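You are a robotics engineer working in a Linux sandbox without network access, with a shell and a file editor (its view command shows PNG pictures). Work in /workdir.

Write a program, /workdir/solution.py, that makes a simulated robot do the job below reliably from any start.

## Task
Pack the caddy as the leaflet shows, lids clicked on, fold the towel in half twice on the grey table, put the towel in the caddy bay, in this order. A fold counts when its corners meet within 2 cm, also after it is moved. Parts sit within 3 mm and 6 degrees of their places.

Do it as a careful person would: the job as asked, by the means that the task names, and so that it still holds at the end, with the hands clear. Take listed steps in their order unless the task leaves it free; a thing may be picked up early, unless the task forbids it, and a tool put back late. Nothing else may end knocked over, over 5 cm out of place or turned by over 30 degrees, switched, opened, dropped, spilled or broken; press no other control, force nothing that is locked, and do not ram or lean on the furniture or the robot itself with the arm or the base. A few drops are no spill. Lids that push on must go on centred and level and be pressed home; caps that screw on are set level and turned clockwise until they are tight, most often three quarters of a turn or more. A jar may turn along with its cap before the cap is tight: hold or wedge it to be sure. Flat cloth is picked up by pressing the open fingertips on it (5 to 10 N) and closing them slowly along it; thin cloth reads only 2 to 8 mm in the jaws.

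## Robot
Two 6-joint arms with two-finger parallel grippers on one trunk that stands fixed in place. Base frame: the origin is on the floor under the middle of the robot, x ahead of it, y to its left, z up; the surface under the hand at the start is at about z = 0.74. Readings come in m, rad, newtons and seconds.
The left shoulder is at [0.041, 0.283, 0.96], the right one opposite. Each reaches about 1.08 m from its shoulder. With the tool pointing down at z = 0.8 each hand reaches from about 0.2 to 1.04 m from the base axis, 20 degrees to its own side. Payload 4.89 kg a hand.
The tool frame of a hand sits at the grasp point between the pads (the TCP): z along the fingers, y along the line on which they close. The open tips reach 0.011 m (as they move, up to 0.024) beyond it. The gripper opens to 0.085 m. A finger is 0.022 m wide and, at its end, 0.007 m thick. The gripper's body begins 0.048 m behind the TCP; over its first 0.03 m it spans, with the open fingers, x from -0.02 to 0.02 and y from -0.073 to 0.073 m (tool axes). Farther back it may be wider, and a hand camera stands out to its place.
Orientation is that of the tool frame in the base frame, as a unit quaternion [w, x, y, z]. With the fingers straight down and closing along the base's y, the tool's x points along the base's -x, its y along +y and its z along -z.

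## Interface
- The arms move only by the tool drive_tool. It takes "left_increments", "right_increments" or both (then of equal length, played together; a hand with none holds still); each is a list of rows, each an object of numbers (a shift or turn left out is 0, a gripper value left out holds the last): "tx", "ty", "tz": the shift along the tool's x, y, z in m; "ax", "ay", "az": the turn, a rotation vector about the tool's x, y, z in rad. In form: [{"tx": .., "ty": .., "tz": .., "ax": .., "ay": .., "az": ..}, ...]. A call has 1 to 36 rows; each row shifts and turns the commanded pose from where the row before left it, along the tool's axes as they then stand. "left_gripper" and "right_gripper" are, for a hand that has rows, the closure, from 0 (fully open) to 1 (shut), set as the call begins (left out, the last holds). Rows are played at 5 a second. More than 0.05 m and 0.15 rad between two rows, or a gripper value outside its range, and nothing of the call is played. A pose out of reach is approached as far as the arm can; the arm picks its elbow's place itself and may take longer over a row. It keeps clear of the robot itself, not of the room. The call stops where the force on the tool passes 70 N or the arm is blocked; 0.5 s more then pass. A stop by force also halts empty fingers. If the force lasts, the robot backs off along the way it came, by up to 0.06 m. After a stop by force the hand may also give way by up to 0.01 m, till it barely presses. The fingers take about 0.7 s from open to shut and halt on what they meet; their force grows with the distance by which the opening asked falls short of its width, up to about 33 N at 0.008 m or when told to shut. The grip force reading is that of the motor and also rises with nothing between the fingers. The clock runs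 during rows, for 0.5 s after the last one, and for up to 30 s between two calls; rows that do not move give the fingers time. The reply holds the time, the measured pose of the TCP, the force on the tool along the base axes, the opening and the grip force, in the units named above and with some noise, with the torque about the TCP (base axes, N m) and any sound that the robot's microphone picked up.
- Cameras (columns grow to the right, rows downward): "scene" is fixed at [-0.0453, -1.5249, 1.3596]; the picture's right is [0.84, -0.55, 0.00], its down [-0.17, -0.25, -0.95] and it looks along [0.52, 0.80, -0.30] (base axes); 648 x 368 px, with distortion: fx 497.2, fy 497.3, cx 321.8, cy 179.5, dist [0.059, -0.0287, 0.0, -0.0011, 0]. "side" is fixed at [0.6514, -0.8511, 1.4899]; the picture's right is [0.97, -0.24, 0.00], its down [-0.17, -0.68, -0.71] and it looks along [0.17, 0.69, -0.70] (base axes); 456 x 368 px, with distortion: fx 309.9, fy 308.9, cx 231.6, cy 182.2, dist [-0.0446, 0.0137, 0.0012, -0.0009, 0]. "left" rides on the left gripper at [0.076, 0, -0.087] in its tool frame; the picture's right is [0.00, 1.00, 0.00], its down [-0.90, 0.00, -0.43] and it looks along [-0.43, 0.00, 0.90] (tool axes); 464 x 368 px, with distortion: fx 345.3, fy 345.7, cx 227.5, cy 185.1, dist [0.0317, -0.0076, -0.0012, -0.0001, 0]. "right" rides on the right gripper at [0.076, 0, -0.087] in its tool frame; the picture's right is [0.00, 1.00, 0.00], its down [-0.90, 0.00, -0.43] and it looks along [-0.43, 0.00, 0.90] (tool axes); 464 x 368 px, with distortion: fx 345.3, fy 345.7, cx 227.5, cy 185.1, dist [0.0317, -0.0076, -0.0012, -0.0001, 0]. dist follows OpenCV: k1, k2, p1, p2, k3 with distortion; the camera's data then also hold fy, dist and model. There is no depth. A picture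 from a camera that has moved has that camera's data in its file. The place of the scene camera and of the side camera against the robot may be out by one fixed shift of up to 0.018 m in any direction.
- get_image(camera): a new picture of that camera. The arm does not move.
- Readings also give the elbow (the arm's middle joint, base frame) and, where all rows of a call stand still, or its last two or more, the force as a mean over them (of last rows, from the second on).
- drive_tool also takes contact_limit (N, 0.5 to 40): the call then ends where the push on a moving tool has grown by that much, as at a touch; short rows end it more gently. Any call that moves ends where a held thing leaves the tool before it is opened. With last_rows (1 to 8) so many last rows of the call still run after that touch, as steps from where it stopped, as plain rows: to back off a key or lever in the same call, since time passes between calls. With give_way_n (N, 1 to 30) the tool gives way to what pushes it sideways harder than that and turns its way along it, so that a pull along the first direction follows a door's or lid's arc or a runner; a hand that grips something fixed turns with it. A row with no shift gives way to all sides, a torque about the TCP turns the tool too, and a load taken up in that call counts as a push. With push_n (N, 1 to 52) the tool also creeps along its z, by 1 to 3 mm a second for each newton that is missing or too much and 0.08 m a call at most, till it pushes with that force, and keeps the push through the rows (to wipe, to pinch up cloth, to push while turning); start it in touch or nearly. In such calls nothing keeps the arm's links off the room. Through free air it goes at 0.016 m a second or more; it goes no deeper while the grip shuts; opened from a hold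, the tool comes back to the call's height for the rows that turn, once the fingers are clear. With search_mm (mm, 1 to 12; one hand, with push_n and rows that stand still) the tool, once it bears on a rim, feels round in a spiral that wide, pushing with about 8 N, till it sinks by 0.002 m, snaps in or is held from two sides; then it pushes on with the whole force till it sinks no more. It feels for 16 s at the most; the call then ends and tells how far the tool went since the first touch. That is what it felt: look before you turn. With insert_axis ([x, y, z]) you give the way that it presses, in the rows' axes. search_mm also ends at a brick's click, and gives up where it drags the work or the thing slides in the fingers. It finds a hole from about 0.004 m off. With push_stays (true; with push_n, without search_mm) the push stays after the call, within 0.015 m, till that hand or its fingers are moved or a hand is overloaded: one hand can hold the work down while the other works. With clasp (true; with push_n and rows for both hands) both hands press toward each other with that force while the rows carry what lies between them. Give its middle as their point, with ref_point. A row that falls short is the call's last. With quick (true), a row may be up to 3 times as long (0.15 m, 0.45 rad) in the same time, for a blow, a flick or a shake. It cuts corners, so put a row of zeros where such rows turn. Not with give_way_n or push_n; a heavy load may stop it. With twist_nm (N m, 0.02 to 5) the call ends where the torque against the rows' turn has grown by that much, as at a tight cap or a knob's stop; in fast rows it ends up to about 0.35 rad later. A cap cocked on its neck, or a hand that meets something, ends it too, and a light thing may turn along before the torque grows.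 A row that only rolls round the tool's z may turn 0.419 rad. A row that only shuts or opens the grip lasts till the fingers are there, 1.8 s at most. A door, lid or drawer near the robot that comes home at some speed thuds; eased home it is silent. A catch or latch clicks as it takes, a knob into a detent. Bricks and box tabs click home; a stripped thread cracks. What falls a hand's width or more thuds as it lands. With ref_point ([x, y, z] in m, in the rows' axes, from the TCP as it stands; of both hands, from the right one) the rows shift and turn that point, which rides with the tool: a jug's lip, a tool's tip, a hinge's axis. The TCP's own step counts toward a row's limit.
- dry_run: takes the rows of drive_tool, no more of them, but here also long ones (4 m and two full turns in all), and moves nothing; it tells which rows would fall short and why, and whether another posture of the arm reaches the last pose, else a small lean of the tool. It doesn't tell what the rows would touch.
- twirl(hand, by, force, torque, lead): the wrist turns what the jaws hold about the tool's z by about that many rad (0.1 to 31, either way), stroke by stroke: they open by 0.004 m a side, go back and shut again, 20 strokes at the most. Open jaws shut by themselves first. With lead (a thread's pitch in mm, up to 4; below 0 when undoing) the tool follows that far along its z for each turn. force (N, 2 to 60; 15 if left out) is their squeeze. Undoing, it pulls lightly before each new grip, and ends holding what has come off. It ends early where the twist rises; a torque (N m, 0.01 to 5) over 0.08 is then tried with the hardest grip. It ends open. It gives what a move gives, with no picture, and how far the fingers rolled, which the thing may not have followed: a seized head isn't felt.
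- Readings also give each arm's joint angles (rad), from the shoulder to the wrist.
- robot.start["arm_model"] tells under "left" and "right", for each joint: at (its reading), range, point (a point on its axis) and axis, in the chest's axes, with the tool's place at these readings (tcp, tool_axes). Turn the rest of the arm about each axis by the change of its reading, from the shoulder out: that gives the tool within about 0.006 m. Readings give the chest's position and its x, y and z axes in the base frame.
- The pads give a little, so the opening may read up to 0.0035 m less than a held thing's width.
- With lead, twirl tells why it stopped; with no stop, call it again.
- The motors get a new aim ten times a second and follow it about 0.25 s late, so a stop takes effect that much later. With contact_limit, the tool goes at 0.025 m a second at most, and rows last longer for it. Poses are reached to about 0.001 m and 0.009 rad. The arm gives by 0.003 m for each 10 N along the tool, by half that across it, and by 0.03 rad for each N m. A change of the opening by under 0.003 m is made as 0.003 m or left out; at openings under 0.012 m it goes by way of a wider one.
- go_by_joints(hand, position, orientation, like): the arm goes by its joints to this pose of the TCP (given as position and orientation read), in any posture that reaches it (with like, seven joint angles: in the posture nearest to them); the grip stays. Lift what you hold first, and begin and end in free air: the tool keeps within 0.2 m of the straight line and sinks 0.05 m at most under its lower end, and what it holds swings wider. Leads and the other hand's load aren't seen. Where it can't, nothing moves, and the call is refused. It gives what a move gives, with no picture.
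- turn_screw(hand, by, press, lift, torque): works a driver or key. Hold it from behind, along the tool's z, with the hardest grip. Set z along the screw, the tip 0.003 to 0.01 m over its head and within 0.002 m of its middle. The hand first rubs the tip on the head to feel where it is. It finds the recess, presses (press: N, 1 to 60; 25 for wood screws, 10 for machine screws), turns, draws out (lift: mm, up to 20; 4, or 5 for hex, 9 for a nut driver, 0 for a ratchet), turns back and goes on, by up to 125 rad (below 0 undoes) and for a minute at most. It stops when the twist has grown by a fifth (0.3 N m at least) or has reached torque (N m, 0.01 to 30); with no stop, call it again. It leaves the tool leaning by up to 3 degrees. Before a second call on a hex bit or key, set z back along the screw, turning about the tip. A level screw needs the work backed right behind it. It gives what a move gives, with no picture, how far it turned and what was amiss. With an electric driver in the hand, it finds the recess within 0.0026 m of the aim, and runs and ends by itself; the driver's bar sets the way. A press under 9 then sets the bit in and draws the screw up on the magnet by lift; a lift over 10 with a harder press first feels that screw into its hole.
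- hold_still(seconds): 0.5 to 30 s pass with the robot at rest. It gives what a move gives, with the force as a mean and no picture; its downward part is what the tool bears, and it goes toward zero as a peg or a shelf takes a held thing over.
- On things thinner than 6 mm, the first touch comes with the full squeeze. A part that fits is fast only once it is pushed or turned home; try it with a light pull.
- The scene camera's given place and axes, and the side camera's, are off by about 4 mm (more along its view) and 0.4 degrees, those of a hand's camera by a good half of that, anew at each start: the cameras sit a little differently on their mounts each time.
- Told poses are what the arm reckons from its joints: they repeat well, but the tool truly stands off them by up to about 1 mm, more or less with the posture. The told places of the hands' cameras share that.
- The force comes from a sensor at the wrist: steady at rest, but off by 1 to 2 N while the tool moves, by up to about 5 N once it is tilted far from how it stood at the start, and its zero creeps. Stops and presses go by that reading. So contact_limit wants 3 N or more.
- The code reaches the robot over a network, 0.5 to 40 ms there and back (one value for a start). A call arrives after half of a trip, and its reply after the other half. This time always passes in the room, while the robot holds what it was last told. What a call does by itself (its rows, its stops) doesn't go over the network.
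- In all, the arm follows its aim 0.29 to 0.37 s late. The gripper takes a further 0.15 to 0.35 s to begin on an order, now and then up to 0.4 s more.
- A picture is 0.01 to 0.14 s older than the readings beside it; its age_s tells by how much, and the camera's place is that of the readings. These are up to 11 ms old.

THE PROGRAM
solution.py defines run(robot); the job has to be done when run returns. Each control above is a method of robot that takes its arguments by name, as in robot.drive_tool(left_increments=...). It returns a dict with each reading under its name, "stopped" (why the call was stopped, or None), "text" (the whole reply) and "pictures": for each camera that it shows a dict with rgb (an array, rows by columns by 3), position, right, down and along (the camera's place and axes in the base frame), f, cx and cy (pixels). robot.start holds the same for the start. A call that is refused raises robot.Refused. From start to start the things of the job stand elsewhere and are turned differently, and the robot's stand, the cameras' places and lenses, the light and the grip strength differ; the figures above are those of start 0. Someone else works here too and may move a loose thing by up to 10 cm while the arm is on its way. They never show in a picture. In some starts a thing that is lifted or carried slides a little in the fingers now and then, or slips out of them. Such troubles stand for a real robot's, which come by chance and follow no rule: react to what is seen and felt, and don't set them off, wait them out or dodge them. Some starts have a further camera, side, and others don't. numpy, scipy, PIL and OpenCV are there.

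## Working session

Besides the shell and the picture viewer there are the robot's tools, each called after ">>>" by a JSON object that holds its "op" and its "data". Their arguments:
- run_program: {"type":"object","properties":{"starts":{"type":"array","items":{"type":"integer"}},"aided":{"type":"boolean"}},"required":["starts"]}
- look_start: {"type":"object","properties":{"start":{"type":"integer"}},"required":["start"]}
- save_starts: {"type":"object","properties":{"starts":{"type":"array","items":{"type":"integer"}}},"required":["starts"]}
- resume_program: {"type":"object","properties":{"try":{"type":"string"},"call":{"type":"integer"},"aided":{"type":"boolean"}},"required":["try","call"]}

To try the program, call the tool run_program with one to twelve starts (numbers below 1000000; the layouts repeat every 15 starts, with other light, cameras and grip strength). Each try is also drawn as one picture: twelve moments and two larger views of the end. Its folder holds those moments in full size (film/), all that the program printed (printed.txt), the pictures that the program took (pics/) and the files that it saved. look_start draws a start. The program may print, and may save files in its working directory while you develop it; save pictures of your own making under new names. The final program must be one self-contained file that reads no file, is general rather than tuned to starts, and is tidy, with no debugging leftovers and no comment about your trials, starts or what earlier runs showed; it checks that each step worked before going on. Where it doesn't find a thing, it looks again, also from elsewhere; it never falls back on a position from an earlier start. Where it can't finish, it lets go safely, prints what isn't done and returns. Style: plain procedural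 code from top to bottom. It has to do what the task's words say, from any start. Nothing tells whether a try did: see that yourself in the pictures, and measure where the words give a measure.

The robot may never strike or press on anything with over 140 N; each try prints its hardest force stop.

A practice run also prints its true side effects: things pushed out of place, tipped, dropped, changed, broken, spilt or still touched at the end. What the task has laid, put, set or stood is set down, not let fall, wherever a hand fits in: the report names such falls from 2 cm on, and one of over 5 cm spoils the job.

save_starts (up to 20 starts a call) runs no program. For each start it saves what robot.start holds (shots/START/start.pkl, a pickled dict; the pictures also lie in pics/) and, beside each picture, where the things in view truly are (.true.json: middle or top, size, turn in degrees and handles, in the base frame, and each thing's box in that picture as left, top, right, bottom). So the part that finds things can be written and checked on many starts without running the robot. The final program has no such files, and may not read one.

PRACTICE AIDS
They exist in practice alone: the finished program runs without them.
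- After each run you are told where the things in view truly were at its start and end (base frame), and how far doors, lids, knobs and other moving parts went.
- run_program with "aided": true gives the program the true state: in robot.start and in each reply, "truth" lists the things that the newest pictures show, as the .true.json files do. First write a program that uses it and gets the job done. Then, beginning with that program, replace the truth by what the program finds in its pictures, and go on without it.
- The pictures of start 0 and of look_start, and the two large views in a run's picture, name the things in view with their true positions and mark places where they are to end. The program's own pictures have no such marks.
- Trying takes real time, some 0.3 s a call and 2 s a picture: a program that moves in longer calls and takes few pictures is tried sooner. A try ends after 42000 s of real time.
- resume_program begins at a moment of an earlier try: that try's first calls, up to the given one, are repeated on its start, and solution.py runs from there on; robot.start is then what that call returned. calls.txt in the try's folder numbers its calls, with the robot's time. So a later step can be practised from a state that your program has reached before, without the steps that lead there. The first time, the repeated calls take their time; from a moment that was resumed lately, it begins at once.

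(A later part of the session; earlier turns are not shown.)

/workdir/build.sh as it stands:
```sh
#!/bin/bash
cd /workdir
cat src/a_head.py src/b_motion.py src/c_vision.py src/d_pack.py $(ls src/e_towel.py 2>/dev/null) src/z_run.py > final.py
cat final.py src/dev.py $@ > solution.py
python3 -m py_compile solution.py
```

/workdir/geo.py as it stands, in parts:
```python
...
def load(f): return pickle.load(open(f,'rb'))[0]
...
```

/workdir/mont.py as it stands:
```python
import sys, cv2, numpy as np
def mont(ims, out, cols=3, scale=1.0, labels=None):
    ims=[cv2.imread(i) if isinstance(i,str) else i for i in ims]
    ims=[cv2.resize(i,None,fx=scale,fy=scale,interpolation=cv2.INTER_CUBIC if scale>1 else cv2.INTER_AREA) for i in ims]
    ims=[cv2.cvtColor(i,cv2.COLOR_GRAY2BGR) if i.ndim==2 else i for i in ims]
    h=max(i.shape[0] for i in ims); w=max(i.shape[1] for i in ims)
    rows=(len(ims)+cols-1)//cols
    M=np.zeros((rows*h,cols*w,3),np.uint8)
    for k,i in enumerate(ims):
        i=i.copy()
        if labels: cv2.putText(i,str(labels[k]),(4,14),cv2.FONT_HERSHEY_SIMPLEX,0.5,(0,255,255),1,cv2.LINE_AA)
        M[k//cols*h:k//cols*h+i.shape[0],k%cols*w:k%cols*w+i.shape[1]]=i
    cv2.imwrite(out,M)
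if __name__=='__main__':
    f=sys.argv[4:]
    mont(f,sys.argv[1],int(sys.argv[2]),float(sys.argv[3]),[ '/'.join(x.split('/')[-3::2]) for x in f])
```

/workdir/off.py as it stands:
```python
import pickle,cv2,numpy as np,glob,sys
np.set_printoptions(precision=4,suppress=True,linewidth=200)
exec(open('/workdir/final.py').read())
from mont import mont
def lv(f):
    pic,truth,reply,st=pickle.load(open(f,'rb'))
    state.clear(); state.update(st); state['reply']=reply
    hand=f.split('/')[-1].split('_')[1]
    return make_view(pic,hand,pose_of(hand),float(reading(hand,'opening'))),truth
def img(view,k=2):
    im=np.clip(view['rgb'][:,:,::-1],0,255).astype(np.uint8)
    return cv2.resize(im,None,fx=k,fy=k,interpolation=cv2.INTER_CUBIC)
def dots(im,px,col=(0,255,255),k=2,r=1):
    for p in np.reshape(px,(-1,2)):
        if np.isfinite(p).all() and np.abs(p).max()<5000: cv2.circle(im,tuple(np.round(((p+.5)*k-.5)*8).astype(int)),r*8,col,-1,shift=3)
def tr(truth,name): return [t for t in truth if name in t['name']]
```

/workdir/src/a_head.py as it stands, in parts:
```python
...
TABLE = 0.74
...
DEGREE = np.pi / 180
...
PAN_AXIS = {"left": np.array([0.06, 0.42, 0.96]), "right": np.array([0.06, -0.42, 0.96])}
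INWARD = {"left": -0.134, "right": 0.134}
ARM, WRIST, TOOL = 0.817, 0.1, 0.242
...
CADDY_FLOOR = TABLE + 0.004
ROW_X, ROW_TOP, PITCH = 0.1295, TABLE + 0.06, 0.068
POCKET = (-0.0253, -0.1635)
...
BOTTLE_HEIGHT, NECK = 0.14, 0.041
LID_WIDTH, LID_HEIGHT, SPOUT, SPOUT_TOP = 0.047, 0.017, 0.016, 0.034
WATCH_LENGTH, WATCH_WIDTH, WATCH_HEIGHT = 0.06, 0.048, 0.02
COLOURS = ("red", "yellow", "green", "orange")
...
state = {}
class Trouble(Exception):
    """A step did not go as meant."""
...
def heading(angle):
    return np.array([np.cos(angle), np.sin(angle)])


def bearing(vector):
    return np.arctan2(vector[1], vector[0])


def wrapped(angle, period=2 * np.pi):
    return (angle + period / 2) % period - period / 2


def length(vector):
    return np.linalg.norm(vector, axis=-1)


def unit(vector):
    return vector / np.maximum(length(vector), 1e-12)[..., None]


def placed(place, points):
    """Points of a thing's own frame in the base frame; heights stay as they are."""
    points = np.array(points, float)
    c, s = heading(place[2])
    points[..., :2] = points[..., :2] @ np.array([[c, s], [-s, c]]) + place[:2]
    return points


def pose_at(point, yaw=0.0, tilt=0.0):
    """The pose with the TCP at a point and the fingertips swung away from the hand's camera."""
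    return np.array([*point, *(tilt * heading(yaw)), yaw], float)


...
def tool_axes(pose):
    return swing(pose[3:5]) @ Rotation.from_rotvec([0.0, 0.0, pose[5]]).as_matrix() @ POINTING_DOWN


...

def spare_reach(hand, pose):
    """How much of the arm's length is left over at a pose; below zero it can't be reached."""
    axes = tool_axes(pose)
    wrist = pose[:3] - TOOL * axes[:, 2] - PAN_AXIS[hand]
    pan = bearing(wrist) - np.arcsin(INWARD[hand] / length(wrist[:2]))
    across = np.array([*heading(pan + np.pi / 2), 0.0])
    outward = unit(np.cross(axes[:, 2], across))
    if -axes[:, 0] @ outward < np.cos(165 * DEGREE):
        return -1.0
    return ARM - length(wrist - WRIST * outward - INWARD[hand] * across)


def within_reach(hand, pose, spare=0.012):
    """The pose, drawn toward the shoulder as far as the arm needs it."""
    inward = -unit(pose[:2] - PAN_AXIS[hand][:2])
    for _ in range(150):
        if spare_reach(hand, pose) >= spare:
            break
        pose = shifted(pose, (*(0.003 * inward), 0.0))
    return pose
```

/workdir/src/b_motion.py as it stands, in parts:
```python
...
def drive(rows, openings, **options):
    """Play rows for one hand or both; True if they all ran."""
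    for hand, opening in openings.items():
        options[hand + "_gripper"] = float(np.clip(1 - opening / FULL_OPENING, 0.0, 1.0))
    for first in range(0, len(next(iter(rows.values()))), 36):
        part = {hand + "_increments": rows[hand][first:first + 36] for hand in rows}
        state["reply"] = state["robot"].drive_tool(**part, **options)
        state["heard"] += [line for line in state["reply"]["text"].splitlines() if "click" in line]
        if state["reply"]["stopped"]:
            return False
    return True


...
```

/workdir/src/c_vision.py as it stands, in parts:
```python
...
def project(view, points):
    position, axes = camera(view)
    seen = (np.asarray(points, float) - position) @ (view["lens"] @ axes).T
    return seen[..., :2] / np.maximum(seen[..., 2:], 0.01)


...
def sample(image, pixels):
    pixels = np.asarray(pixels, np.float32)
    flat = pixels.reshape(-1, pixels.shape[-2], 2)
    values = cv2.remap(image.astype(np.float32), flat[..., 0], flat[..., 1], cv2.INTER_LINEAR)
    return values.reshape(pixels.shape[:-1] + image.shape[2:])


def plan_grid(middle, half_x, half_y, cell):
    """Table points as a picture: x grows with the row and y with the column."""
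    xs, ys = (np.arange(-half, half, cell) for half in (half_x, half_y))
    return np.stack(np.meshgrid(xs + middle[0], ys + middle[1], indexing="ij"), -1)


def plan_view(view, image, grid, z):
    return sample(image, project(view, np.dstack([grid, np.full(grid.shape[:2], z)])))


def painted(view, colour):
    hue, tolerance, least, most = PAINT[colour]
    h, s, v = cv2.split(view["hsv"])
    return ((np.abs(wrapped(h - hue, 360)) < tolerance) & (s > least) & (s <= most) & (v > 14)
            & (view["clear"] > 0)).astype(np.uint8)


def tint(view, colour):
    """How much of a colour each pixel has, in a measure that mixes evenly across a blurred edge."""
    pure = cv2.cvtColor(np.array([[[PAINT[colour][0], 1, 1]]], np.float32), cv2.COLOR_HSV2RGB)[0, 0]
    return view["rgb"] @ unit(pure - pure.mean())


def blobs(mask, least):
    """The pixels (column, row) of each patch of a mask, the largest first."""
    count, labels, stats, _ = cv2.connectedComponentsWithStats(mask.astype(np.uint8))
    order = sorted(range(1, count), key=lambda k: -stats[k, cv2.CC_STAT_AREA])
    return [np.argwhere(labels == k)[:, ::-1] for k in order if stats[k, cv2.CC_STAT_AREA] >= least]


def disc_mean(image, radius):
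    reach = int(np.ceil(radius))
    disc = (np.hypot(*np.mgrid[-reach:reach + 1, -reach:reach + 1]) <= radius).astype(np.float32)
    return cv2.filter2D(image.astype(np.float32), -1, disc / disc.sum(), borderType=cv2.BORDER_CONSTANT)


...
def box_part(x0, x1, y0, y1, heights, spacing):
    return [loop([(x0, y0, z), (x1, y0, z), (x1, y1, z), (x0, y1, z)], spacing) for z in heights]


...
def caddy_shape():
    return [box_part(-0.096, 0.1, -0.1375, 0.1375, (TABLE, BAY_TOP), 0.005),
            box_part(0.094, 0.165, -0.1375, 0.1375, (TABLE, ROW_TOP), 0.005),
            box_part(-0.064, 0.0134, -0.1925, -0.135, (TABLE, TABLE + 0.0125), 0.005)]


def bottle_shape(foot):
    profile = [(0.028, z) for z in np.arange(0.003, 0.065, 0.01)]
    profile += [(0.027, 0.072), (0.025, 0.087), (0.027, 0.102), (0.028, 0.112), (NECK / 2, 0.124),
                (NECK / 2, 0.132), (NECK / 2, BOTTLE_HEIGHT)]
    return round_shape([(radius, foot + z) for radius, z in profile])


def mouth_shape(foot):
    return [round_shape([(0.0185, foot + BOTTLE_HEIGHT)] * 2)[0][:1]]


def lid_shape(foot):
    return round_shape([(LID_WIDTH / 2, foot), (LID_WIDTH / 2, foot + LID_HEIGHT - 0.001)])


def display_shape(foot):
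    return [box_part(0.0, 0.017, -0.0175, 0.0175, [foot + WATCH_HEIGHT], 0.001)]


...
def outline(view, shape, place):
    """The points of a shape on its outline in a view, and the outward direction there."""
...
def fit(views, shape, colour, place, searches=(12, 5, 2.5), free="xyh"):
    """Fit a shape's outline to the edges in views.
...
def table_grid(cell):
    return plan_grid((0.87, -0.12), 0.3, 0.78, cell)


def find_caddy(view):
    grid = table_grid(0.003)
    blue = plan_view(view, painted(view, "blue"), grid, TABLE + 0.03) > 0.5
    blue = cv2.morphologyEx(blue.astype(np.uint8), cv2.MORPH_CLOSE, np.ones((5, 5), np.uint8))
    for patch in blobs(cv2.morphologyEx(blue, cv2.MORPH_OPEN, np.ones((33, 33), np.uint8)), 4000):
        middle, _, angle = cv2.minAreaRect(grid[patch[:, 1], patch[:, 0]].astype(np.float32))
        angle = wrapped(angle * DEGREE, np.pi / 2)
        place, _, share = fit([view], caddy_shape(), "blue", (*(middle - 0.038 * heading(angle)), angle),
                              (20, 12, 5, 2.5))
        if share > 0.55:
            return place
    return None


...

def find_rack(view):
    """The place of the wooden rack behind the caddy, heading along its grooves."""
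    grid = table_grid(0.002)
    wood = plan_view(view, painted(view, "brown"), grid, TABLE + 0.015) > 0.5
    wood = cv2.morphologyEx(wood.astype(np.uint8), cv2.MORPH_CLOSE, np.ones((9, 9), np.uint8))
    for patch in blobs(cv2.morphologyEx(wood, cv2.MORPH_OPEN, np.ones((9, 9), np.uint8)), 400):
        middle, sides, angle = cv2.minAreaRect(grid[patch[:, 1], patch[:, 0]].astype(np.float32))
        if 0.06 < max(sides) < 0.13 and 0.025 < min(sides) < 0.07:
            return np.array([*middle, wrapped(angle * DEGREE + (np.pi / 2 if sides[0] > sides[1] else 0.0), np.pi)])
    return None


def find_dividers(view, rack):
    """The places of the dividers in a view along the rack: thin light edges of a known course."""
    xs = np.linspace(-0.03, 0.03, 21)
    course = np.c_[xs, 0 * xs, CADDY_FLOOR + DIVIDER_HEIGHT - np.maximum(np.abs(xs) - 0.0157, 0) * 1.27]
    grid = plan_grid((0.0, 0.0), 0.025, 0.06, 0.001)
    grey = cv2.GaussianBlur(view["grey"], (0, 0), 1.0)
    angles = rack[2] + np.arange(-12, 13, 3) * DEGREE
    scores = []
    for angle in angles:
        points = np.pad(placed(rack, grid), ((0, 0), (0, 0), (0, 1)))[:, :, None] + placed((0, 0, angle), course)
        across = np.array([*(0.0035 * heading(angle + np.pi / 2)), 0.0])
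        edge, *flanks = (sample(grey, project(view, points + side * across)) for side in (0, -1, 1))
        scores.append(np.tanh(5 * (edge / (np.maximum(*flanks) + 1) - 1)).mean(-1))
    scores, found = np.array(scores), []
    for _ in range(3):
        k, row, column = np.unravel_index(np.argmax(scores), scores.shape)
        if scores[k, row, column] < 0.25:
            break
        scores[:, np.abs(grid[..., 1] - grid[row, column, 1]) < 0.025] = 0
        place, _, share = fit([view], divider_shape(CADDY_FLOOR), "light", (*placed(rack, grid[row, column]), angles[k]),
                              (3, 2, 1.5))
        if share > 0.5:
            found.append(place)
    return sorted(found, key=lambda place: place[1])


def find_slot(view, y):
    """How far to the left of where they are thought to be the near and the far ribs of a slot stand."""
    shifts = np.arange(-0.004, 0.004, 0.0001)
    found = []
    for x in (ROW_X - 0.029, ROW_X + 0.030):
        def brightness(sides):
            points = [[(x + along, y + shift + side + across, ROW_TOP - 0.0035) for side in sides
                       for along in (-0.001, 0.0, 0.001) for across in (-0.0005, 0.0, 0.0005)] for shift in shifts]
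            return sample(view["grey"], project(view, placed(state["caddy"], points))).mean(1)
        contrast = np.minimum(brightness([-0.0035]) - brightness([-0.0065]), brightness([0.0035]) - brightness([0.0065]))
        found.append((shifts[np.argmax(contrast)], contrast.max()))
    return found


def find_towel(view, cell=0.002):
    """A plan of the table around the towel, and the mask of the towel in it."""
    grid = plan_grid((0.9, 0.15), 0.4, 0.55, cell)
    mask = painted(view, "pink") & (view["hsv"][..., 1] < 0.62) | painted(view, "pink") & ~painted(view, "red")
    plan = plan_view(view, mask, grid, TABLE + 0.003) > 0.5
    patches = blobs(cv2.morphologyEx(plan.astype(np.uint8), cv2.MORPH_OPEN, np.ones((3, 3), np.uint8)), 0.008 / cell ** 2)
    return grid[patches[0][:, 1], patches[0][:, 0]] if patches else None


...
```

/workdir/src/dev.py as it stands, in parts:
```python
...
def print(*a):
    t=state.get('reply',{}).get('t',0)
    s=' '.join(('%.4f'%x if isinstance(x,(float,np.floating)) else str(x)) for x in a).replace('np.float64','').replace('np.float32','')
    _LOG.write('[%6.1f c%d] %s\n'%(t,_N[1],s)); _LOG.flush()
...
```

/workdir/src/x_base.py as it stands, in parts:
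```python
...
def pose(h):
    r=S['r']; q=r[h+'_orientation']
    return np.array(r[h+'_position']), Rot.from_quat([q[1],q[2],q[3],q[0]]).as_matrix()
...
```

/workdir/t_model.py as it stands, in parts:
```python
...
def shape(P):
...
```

View /workdir/v/a.png

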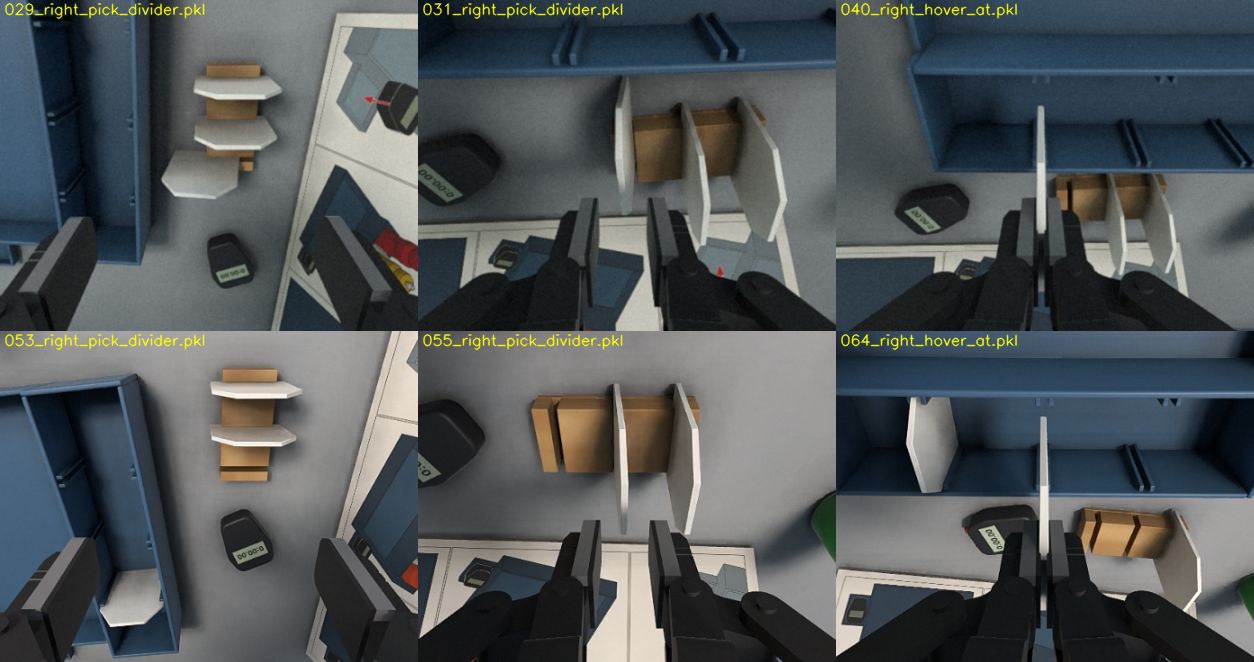

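```bash
cd /workdir; cp -r src src_v1; python3 - <<'E'
s=open('src/a_head.py').read()
s=s.replace("WATCH_LENGTH, WATCH_WIDTH, WATCH_HEIGHT = 0.06, 0.048, 0.02","WATCH_LENGTH, WATCH_WIDTH, WATCH_HEIGHT, DISPLAY_X = 0.064, 0.049, 0.02, 0.0103")
s=s.replace("LID_WIDTH, LID_HEIGHT, SPOUT, SPOUT_TOP = 0.047, 0.017, 0.016, 0.034","LID_WIDTH, LID_HEIGHT, SPOUT_TOP = 0.047, 0.017, 0.034\nLID_SEAT = CADDY_FLOOR + BOTTLE_HEIGHT - 0.012")
s=s.replace("ROW_X, ROW_TOP, PITCH = 0.1295,","ROW_X, ROW_TOP, PITCH = 0.1293,")
s=s.replace('''def pose_at(point''','''def relative(place, points):
    """Table points of the base frame in a thing's own frame."""
    return placed((0.0, 0.0, -place[2]), np.asarray(points)[..., :2] - place[:2])


def pose_at(point''')
a=s.index("def spare_reach"); b=s.index("def within_reach")
s=s[:a]+'''def wrist_joints(hand, pose):
    """The middles of the three wrist joints, from the hand back to the forearm."""
    along = tool_axes(pose)[:, 2]
    last = pose[:3] - TOOL * along
    offset = (last - PAN_AXIS[hand])[:2]
    across = np.array([*heading(bearing(offset) - np.arcsin(INWARD[hand] / length(offset)) + np.pi / 2), 0.0])
    middle = last - WRIST * unit(np.cross(along, across))
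    return np.array([last, middle, middle - INWARD[hand] * across])


def spare_reach(hand, pose):
    """How much of the arm's length is left over at a pose; below zero it can't be reached."""
    last, middle, first = wrist_joints(hand, pose)
    if tool_axes(pose)[:, 0] @ unit(middle - last) < np.cos(165 * DEGREE):
        return -1.0
    return ARM - length(first - PAN_AXIS[hand])


'''+s[b:]
open('src/a_head.py','w').write(s)

s=open('src/b_motion.py').read()
s=s.replace('''        state["heard"] += [line for line in state["reply"]["text"].splitlines() if "click" in line]
        if state["reply"]["stopped"]:
''','''        state["heard"] += " ".join(line for line in state["reply"]["text"].splitlines() if line.startswith("heard"))
        if "left the tool" in str(state["reply"]["stopped"]):
            state["held"] = None
            raise Trouble("what the hand held slipped out of the fingers")
        if state["reply"]["stopped"]:
''')
open('src/b_motion.py','w').write(s)

s=open('src/c_vision.py').read()
a=s.index("def mouth_shape"); b=s.index("def lid_shape"); s=s[:a]+s[b:]
a=s.index("def find_slot"); b=s.index("def find_towel"); s=s[:a]+s[b:]
s=s.replace("[box_part(0.0, 0.017, -0.0175, 0.0175, [foot + WATCH_HEIGHT], 0.001)]","[box_part(DISPLAY_X - 0.0083, DISPLAY_X + 0.0083, -0.0174, 0.0174, [foot + WATCH_HEIGHT], 0.001)]")
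a=s.index("def find_caddy"); b=s.index("def find_rack")
s=s[:a]+'''def ground(point):
    """The height of the table, or of the caddy's floor, at a point."""
    point = relative(state["caddy"], point)
    inside = np.all(np.abs(point) < (0.095, 0.136)) or np.all(np.abs(point - POCKET) < (0.036, 0.027))
    return CADDY_FLOOR if inside else TABLE


def caddy_only(view):
    """The view without the bottles and lids that may stand before the caddy's outline."""
    covered = cv2.dilate(sum(painted(view, colour) for colour in COLOURS), np.ones((13, 13), np.uint8))
    return {**view, "clear": view["clear"] * (covered == 0)}


def find_caddy(view):
    grid = table_grid(0.003)
    blue = plan_view(view, painted(view, "blue"), grid, TABLE + 0.03) > 0.5
    blue = cv2.morphologyEx(blue.astype(np.uint8), cv2.MORPH_CLOSE, np.ones((5, 5), np.uint8))
    for patch in blobs(cv2.morphologyEx(blue, cv2.MORPH_OPEN, np.ones((33, 33), np.uint8)), 3500):
        points = grid[patch[:, 1], patch[:, 0]]
        middle, _, angle = cv2.minAreaRect(points.astype(np.float32))
        place = np.array([*middle, wrapped(angle * DEGREE, np.pi / 2)])
        place[:2] = placed(place, (relative(place, points)[:, 0].min() + 0.096, 0.0))
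        place, _, share = fit([caddy_only(view)], caddy_shape(), "blue", place, (20, 12, 5, 2.5))
        if share > 0.55:
            return place
    return None


def round_part(kind, foot):
    return bottle_shape(foot) if kind == "bottle" else lid_shape(foot)


def find_round(views, kind, colour):
    """The place of the bottle or the lid of a colour, outside the caddy's bottle row."""
    cell = 0.003
    grid = table_grid(cell)
    inside, seen, around = np.zeros((3, *grid.shape[:2]))
    for view in views:
        mask = painted(view, colour)
        for z in ((0.015, 0.045, 0.075, 0.11, 0.135) if kind == "bottle" else (0.01,)):
            paint, clear = (plan_view(view, image, grid, TABLE + z) for image in (mask, view["clear"]))
            inside += disc_mean(paint, 0.022 / cell)
            seen += disc_mean(clear, 0.022 / cell)
            if kind == "lid":
                around += (25 * disc_mean(paint, 0.04 / cell) - 16 * disc_mean(paint, 0.032 / cell)) / 9
    score = (inside - 2 * around) / (seen + (1.0 if kind == "bottle" else 0.2))
    score[np.all(np.abs(relative(state["caddy"], grid) - (ROW_X, 0.0)) < (0.05, 0.15), axis=-1)] = 0
    for _ in range(3):
        point = grid[np.unravel_index(np.argmax(score), score.shape)]
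        if score.max() < 0.4:
            break
        score[length(grid - point) < 0.03] = 0
        for view in views:
            place, _, share = fit([view], round_part(kind, ground(point)), colour, (*point, 0.0), (8, 4, 2.5), "xy")
            if share > 0.5 and length(place[:2] - point) < 0.015:
                return place
    return None


def find_watch(view, foot=TABLE):
    """The stopwatch's place, heading toward its buttons: a light display off the middle of a black case."""
    grid = table_grid(0.0015)
    grey, clear = (plan_view(view, image, grid, foot + WATCH_HEIGHT) for image in (view["grey"], view["clear"]))
    red = plan_view(view, tint(view, "red") * painted(view, "red"), grid, foot + WATCH_HEIGHT / 2)
    dark = cv2.morphologyEx(grey, cv2.MORPH_OPEN, cv2.getStructuringElement(cv2.MORPH_ELLIPSE, (15, 15)))
    found = []
    for patch in blobs((grey > 1.7 * dark + 12) & (clear > 0.99), 130):
        middle, sides, angle = cv2.minAreaRect(grid[patch[:, 1], patch[:, 0]].astype(np.float32))
        if not (0.028 < max(sides) < 0.042 and 0.011 < min(sides) < 0.024):
            continue
        angle = angle * DEGREE + (np.pi / 2 if sides[0] > sides[1] else 0.0)
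        signs = []
        for way in (angle, angle + np.pi):
            ahead, aside = np.moveaxis(relative((*middle, way), grid), -1, 0)
            buttons = np.hypot(ahead - 0.024, np.abs(aside) - 0.0105) < 0.005
            beyond_case = (np.abs(ahead - 0.034) < 0.004) & (np.abs(aside) < 0.01)
            signs.append(red[buttons].max(initial=0) + grey[beyond_case].sum() / 70)
        angle += np.pi * np.argmax(signs)
        place, _, share = fit([view], display_shape(foot), "light",
                              (*(middle - DISPLAY_X * heading(angle)), wrapped(angle)), (4, 2.5))
        if share > 0.7:
            found.append((max(signs) - min(signs), place))
    return max(found, key=lambda item: item[0])[1] if found else None


'''+s[b:]
s=s.replace("grid = plan_grid((0.0, 0.0), 0.025, 0.06, 0.001)","grid = plan_grid((0.0, 0.0), 0.036, 0.06, 0.001)")
open('src/c_vision.py','w').write(s)
E
./build.sh
cat > /tmp/t.py <<'E'
exec(open('/workdir/off.py').read())
n=0
for f in sorted(glob.glob('runs/006_start*/*_right_*.pkl')):
    pic,truth,reply,st=pickle.load(open(f,'rb'))
    w=tr(truth,'stopwatch')
    if not w or 'caddy' not in st or not any(k in f for k in('search_for','pick.','stow_watch','hover_at')): continue
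    w=w[0]
    if w['tilt']>5 or ('hover' in f and w['centre'][2]<.77) or ('pick.' in f and length(np.array(w['centre'])-reply['right_position'])>.1): continue
    if 'search' in f and int(f.split('/')[2][:3])<280 and int(f.split('/')[2][:3])>20: continue
    v,_=lv(f)
    p=find_watch(v,w['foot_top_z'][0])
    px=project(v,w['centre']); vis=sample(v['clear'],[px])[0]
    if p is None: 
        if vis: print(f[9:],'None',px)
    else:
        e=(p[:2]-w['centre'][:2])*1000; a=wrapped(p[2]/DEGREE-w['yaw']-90,360); n+=1
        if length(e)>3.5 or abs(a)>3 or 'search' not in f: print(f[9:],e.round(1),round(a,1))
print(n)
E
python3 /tmp/t.py
```

```text
start0/306_right_pick.pkl None [224.0824 183.5622]
start0/311_right_pick.pkl None [231.2838 182.9032]
start1/317_right_pick.pkl [ 0.4 -0.7] 0.4
start1/333_right_search_for.pkl None [449.6139 123.688 ]
start1/337_right_pick.pkl [1.1 1.6] -0.7
start1/345_right_hover_at.pkl [ 0.  -0.3] 0.4
start10/292_right_search_for.pkl None [234.9192 224.5793]
start10/294_right_search_for.pkl [ 101.7 -140.5] -8.8
start10/320_right_pick.pkl [104.7  67.2] 109.0
start10/322_right_pick.pkl [104.3  66.7] 108.8
start10/335_right_pick.pkl [-0.1 -1.1] 0.2
start10/344_right_hover_at.pkl [-1.  -1.5] -0.0
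start11/356_right_pick.pkl [ 0.5 -0.4] 0.2
start11/365_right_hover_at.pkl [ 0.6 -1.6] -0.3
start11/370_right_stow_watch.pkl [ 0.3 -0.2] 0.7
start12/307_right_pick.pkl [-1.2 -0.1] -0.2
start12/320_right_pick.pkl [1.  0.2] -0.4
start12/329_right_hover_at.pkl [20.9  2.5] 179.8
start3/333_right_pick.pkl [ 0.5 -1.5] 0.8
start3/346_right_pick.pkl [ 0.2 -0.9] 0.6
start3/354_right_hover_at.pkl None [225.6327 236.4459]
start3/361_right_stow_watch.pkl [-0.6 -0.4] -0.3
start4/299_right_pick.pkl [ 2.1 -0.6] 0.3
start4/308_right_hover_at.pkl [ 0.9 -1.7] 0.0
start5/359_right_pick.pkl [-0.4 -0.9] 0.1
start5/365_right_hover_at.pkl [22.1  1.5] 180.0
start5/373_right_stow_watch.pkl [0.4 0.8] -0.7
start6/303_right_pick.pkl [0.4 0.2] 0.7
start6/309_right_hover_at.pkl [-0.5 -1.6] -0.0
start6/314_right_stow_watch.pkl [-0.  -0.9] 0.1
start7/305_right_pick.pkl [ 0.3 -0.8] -0.2
start7/317_right_pick.pkl [ 0.8 -0.5] -0.3
start7/326_right_hover_at.pkl [ 1.8 -0.7] -0.4
start7/333_right_stow_watch.pkl [ 0.6 -0.9] -0.3
start8/339_right_pick.pkl [ 1.5 -0.6] 0.3
start8/344_right_pick.pkl [ 1.3 -0.1] 0.2
start9/329_right_pick.pkl [ 0.1 -0.3] -0.1
start9/335_right_hover_at.pkl [21.2  0.7] -180.0
77
```

```bash
cd /workdir; ls -la . src; cat build.sh; cat src/a_head.py; cat src/b_motion.py
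```

```text
.:
total 180
drwxr-xr-x 10 agent agent  4096 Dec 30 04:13 .
drwxr-xr-x 22 root  root   4096 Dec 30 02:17 ..
drwxr-xr-x  2 agent agent  4096 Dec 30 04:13 __pycache__
-rwxr-xr-x  1 agent agent   220 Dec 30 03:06 build.sh
-rw-r--r--  1 agent agent 49500 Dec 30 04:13 final.py
-rw-r--r--  1 agent agent  1957 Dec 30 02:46 geo.py
-rw-r--r--  1 agent agent   893 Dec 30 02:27 mont.py
-rw-r--r--  1 agent agent   833 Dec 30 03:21 off.py
drwxr-xr-x  2 agent agent  4096 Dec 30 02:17 pics
-rw-r--r--  1 agent agent   202 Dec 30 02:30 pk.py
drwxr-xr-x 23 agent agent  4096 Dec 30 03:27 runs
drwxr-xr-x 37 agent agent  4096 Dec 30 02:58 shots
-rw-r--r--  1 agent agent 51946 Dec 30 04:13 solution.py
drwxr-xr-x  2 agent agent  4096 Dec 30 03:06 src
drwxr-xr-x  2 agent agent  4096 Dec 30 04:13 src_v1
drwxr-xr-x  3 agent agent  4096 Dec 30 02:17 start0
-rw-r--r--  1 agent agent  2134 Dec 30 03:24 t_model.py
-rw-r--r--  1 agent agent  1656 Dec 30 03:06 t_plan.py
-rw-r--r--  1 agent agent  2351 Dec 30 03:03 t_vis.py
drwxr-xr-x  2 agent agent  4096 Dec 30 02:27 v

src:
total 84
drwxr-xr-x  2 agent agent  4096 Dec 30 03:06 .
drwxr-xr-x 10 agent agent  4096 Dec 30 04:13 ..
-rw-r--r--  1 agent agent  4777 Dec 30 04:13 a_head.py
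-rw-r--r--  1 agent agent  3884 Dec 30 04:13 b_motion.py
-rw-r--r--  1 agent agent 19580 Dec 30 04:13 c_vision.py
-rw-r--r--  1 agent agent 20889 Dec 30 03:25 d_pack.py
-rw-r--r--  1 agent agent  2446 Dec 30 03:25 dev.py
-rw-r--r--  1 agent agent  1127 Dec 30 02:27 x1.py
-rw-r--r--  1 agent agent  1121 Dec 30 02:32 x2.py
-rw-r--r--  1 agent agent  3212 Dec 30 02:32 x_base.py
-rw-r--r--  1 agent agent   370 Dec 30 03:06 z_run.py
#!/bin/bash
cd /workdir
cat src/a_head.py src/b_motion.py src/c_vision.py src/d_pack.py $(ls src/e_towel.py 2>/dev/null) src/z_run.py > final.py
cat final.py src/dev.py $@ > solution.py
python3 -m py_compile solution.py
"""Pack the training caddy, fold the towel in half twice and lay it in the caddy's bay.

Lengths are in metres and angles in radians.
A place is (x, y, heading) on the table.
A pose of a hand is (x, y, z, lean x, lean y, yaw): the tool points down, is turned by the yaw
and is then swung by the lean, a level vector that points where the fingertips swing to.
"""
import cv2
import numpy as np
from scipy.optimize import least_squares
from scipy.spatial.transform import Rotation

TABLE = 0.74
HANDS = ("left", "right")
DEGREE = np.pi / 180

# The arms and grippers.
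PAN_AXIS = {"left": np.array([0.06, 0.42, 0.96]), "right": np.array([0.06, -0.42, 0.96])}
INWARD = {"left": -0.134, "right": 0.134}
ARM, WRIST, TOOL = 0.817, 0.1, 0.242
FULL_OPENING = 0.085
POINTING_DOWN = np.diag([-1.0, 1.0, -1.0])

# The caddy, from the middle of its bay: x toward the bottle row, y to the left.
CADDY_FLOOR = TABLE + 0.004
ROW_X, ROW_TOP, PITCH = 0.1293, TABLE + 0.06, 0.068
POCKET = (-0.0253, -0.1635)
BAY_TOP = TABLE + 0.04

# The parts.
DIVIDER_HEIGHT, DIVIDER_GRIP = 0.076, 0.024
BOTTLE_HEIGHT, NECK = 0.14, 0.041
LID_WIDTH, LID_HEIGHT, SPOUT_TOP = 0.047, 0.017, 0.034
LID_SEAT = CADDY_FLOOR + BOTTLE_HEIGHT - 0.012
WATCH_LENGTH, WATCH_WIDTH, WATCH_HEIGHT, DISPLAY_X = 0.064, 0.049, 0.02, 0.0103
COLOURS = ("red", "yellow", "green", "orange")

# Hue (degrees), its tolerance, and the least and most saturation.
PAINT = {"red": (358, 8, 0.58, 1.0), "orange": (16, 9, 0.62, 1.0), "yellow": (45, 13, 0.6, 1.0),
         "green": (128, 30, 0.4, 1.0), "blue": (210, 22, 0.27, 1.0), "pink": (343, 20, 0.2, 0.8),
         "brown": (31, 12, 0.35, 0.8)}

state = {}


class Trouble(Exception):
    """A step did not go as meant."""


# ---------------------------------------------------------------- geometry

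def heading(angle):
    return np.array([np.cos(angle), np.sin(angle)])


def bearing(vector):
    return np.arctan2(vector[1], vector[0])


def wrapped(angle, period=2 * np.pi):
    return (angle + period / 2) % period - period / 2


def length(vector):
    return np.linalg.norm(vector, axis=-1)


def unit(vector):
    return vector / np.maximum(length(vector), 1e-12)[..., None]


def placed(place, points):
    """Points of a thing's own frame in the base frame; heights stay as they are."""
    points = np.array(points, float)
    c, s = heading(place[2])
    points[..., :2] = points[..., :2] @ np.array([[c, s], [-s, c]]) + place[:2]
    return points


def relative(place, points):
    """Table points of the base frame in a thing's own frame."""
    return placed((0.0, 0.0, -place[2]), np.asarray(points)[..., :2] - place[:2])


def pose_at(point, yaw=0.0, tilt=0.0):
    """The pose with the TCP at a point and the fingertips swung away from the hand's camera."""
    return np.array([*point, *(tilt * heading(yaw)), yaw], float)


def swing(lean):
    return Rotation.from_rotvec([lean[1], -lean[0], 0.0]).as_matrix()


def tool_axes(pose):
    return swing(pose[3:5]) @ Rotation.from_rotvec([0.0, 0.0, pose[5]]).as_matrix() @ POINTING_DOWN


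def shifted(pose, shift):
    return pose + np.array([*shift, 0.0, 0.0, 0.0])


def raised(pose, by):
    return shifted(pose, (0.0, 0.0, by))


def at_height(pose, z):
    return raised(pose, z - pose[2])


def backed(pose, by):
    return shifted(pose, -by * tool_axes(pose)[:, 2])


def tip_reach(opening):
    """How far the fingertips stand beyond the TCP."""
    return np.sqrt(0.057 ** 2 - (opening / 2 - 0.005) ** 2) - 0.0325


def tips_at(point, yaw, tilt, opening):
    """The pose that has the middle between the fingertips at a point."""
    return backed(pose_at(point, yaw, tilt), tip_reach(opening))


def wrist_joints(hand, pose):
    """The middles of the three wrist joints, from the hand back to the forearm."""
    along = tool_axes(pose)[:, 2]
    last = pose[:3] - TOOL * along
    offset = (last - PAN_AXIS[hand])[:2]
    across = np.array([*heading(bearing(offset) - np.arcsin(INWARD[hand] / length(offset)) + np.pi / 2), 0.0])
    middle = last - WRIST * unit(np.cross(along, across))
    return np.array([last, middle, middle - INWARD[hand] * across])


def spare_reach(hand, pose):
    """How much of the arm's length is left over at a pose; below zero it can't be reached."""
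    last, middle, first = wrist_joints(hand, pose)
    if tool_axes(pose)[:, 0] @ unit(middle - last) < np.cos(165 * DEGREE):
        return -1.0
    return ARM - length(first - PAN_AXIS[hand])


def within_reach(hand, pose, spare=0.012):
    """The pose, drawn toward the shoulder as far as the arm needs it."""
    inward = -unit(pose[:2] - PAN_AXIS[hand][:2])
    for _ in range(150):
        if spare_reach(hand, pose) >= spare:
            break
        pose = shifted(pose, (*(0.003 * inward), 0.0))
    return pose


# ---------------------------------------------------------------- moving

def reading(hand, name):
    return np.array(state["reply"][f"{hand}_{name}"], float)


def pose_of(hand):
    w, x, y, z = reading(hand, "orientation")
    axes = Rotation.from_quat([x, y, z, w]).as_matrix()
    lean = unit(axes[:2, 2]) * np.arctan2(length(axes[:2, 2]), -axes[2, 2])
    return np.array([*reading(hand, "position"), *lean, bearing(-(swing(lean).T @ axes)[:, 0])])


def tips_of(hand):
    return backed(pose_of(hand), -tip_reach(reading(hand, "opening")))[:3]


def row_between(first, second):
    axes = tool_axes(first)
    turn = Rotation.from_matrix(axes.T @ tool_axes(second)).as_rotvec()
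    values = [*(axes.T @ (second[:3] - first[:3])), *turn]
    return {name: float(value) for name, value in zip(("tx", "ty", "tz", "ax", "ay", "az"), values)}


def drive(rows, openings, **options):
    """Play rows for one hand or both; True if they all ran."""
    for hand, opening in openings.items():
        options[hand + "_gripper"] = float(np.clip(1 - opening / FULL_OPENING, 0.0, 1.0))
    for first in range(0, len(next(iter(rows.values()))), 36):
        part = {hand + "_increments": rows[hand][first:first + 36] for hand in rows}
        state["reply"] = state["robot"].drive_tool(**part, **options)
        state["heard"] += " ".join(line for line in state["reply"]["text"].splitlines() if line.startswith("heard"))
        if "left the tool" in str(state["reply"]["stopped"]):
            state["held"] = None
            raise Trouble("what the hand held slipped out of the fingers")
        if state["reply"]["stopped"]:
            return False
    return True


def follow(paths, step=0.045, rest=0, openings=None, **options):
    """Take each hand through its poses, in step with the other; True if nothing stopped them."""
    now = {hand: pose_of(hand) for hand in paths}
    rows = {hand: [] for hand in paths}
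    for goals in zip(*paths.values()):
        changes = {hand: goal - now[hand] for hand, goal in zip(paths, goals)}
        count = 1
        for change in changes.values():
            turn = np.hypot(length(change[3:5]), change[5])
            count = max(count, int(np.ceil(max(length(change[:3]) / step, turn / 0.135))))
        for hand, change in changes.items():
            poses = [now[hand] + change * k / count for k in range(count + 1)]
            rows[hand] += [row_between(a, b) for a, b in zip(poses, poses[1:])]
            now[hand] = poses[-1]
    rows = {hand: rows[hand] + [{"tx": 0.0}] * rest for hand in rows}
    return drive(rows, openings or {}, **options)


def move_hands(paths, **options):
    """Go through free air and make sure that the hands got there."""
    if not follow(paths, **options):
        raise Trouble("a move was stopped: " + str(state["reply"]["stopped"]))
    for hand, path in paths.items():
        if length(pose_of(hand)[:3] - path[-1][:3]) > 0.02:
            raise Trouble(f"the {hand} hand fell short of its goal")


def move(hand, *poses, opening=None, **options):
    move_hands({hand: poses}, openings={} if opening is None else {hand: opening}, **options)


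def settle(hand, pose):
    """Take out what is left between the hand and a pose close by."""
    for _ in range(3):
        if length(pose_of(hand)[:2] - pose[:2]) < 0.00025:
            break
        move(hand, pose, rest=1)


def feel(hand, pose, limit=5.0, step=0.004):
    """Go slowly toward a pose; True if the hand met something on the way."""
    return not follow({hand: [pose]}, step=step, contact_limit=limit)


def wait(hands, count, opening=None, **options):
    openings = {} if opening is None else {hand: opening for hand in hands}
    return drive({hand: [{"tx": 0.0}] * count for hand in hands}, openings, **options)


def set_jaws(hand, opening):
    wait([hand], 1, opening)
    return float(reading(hand, "opening"))
```

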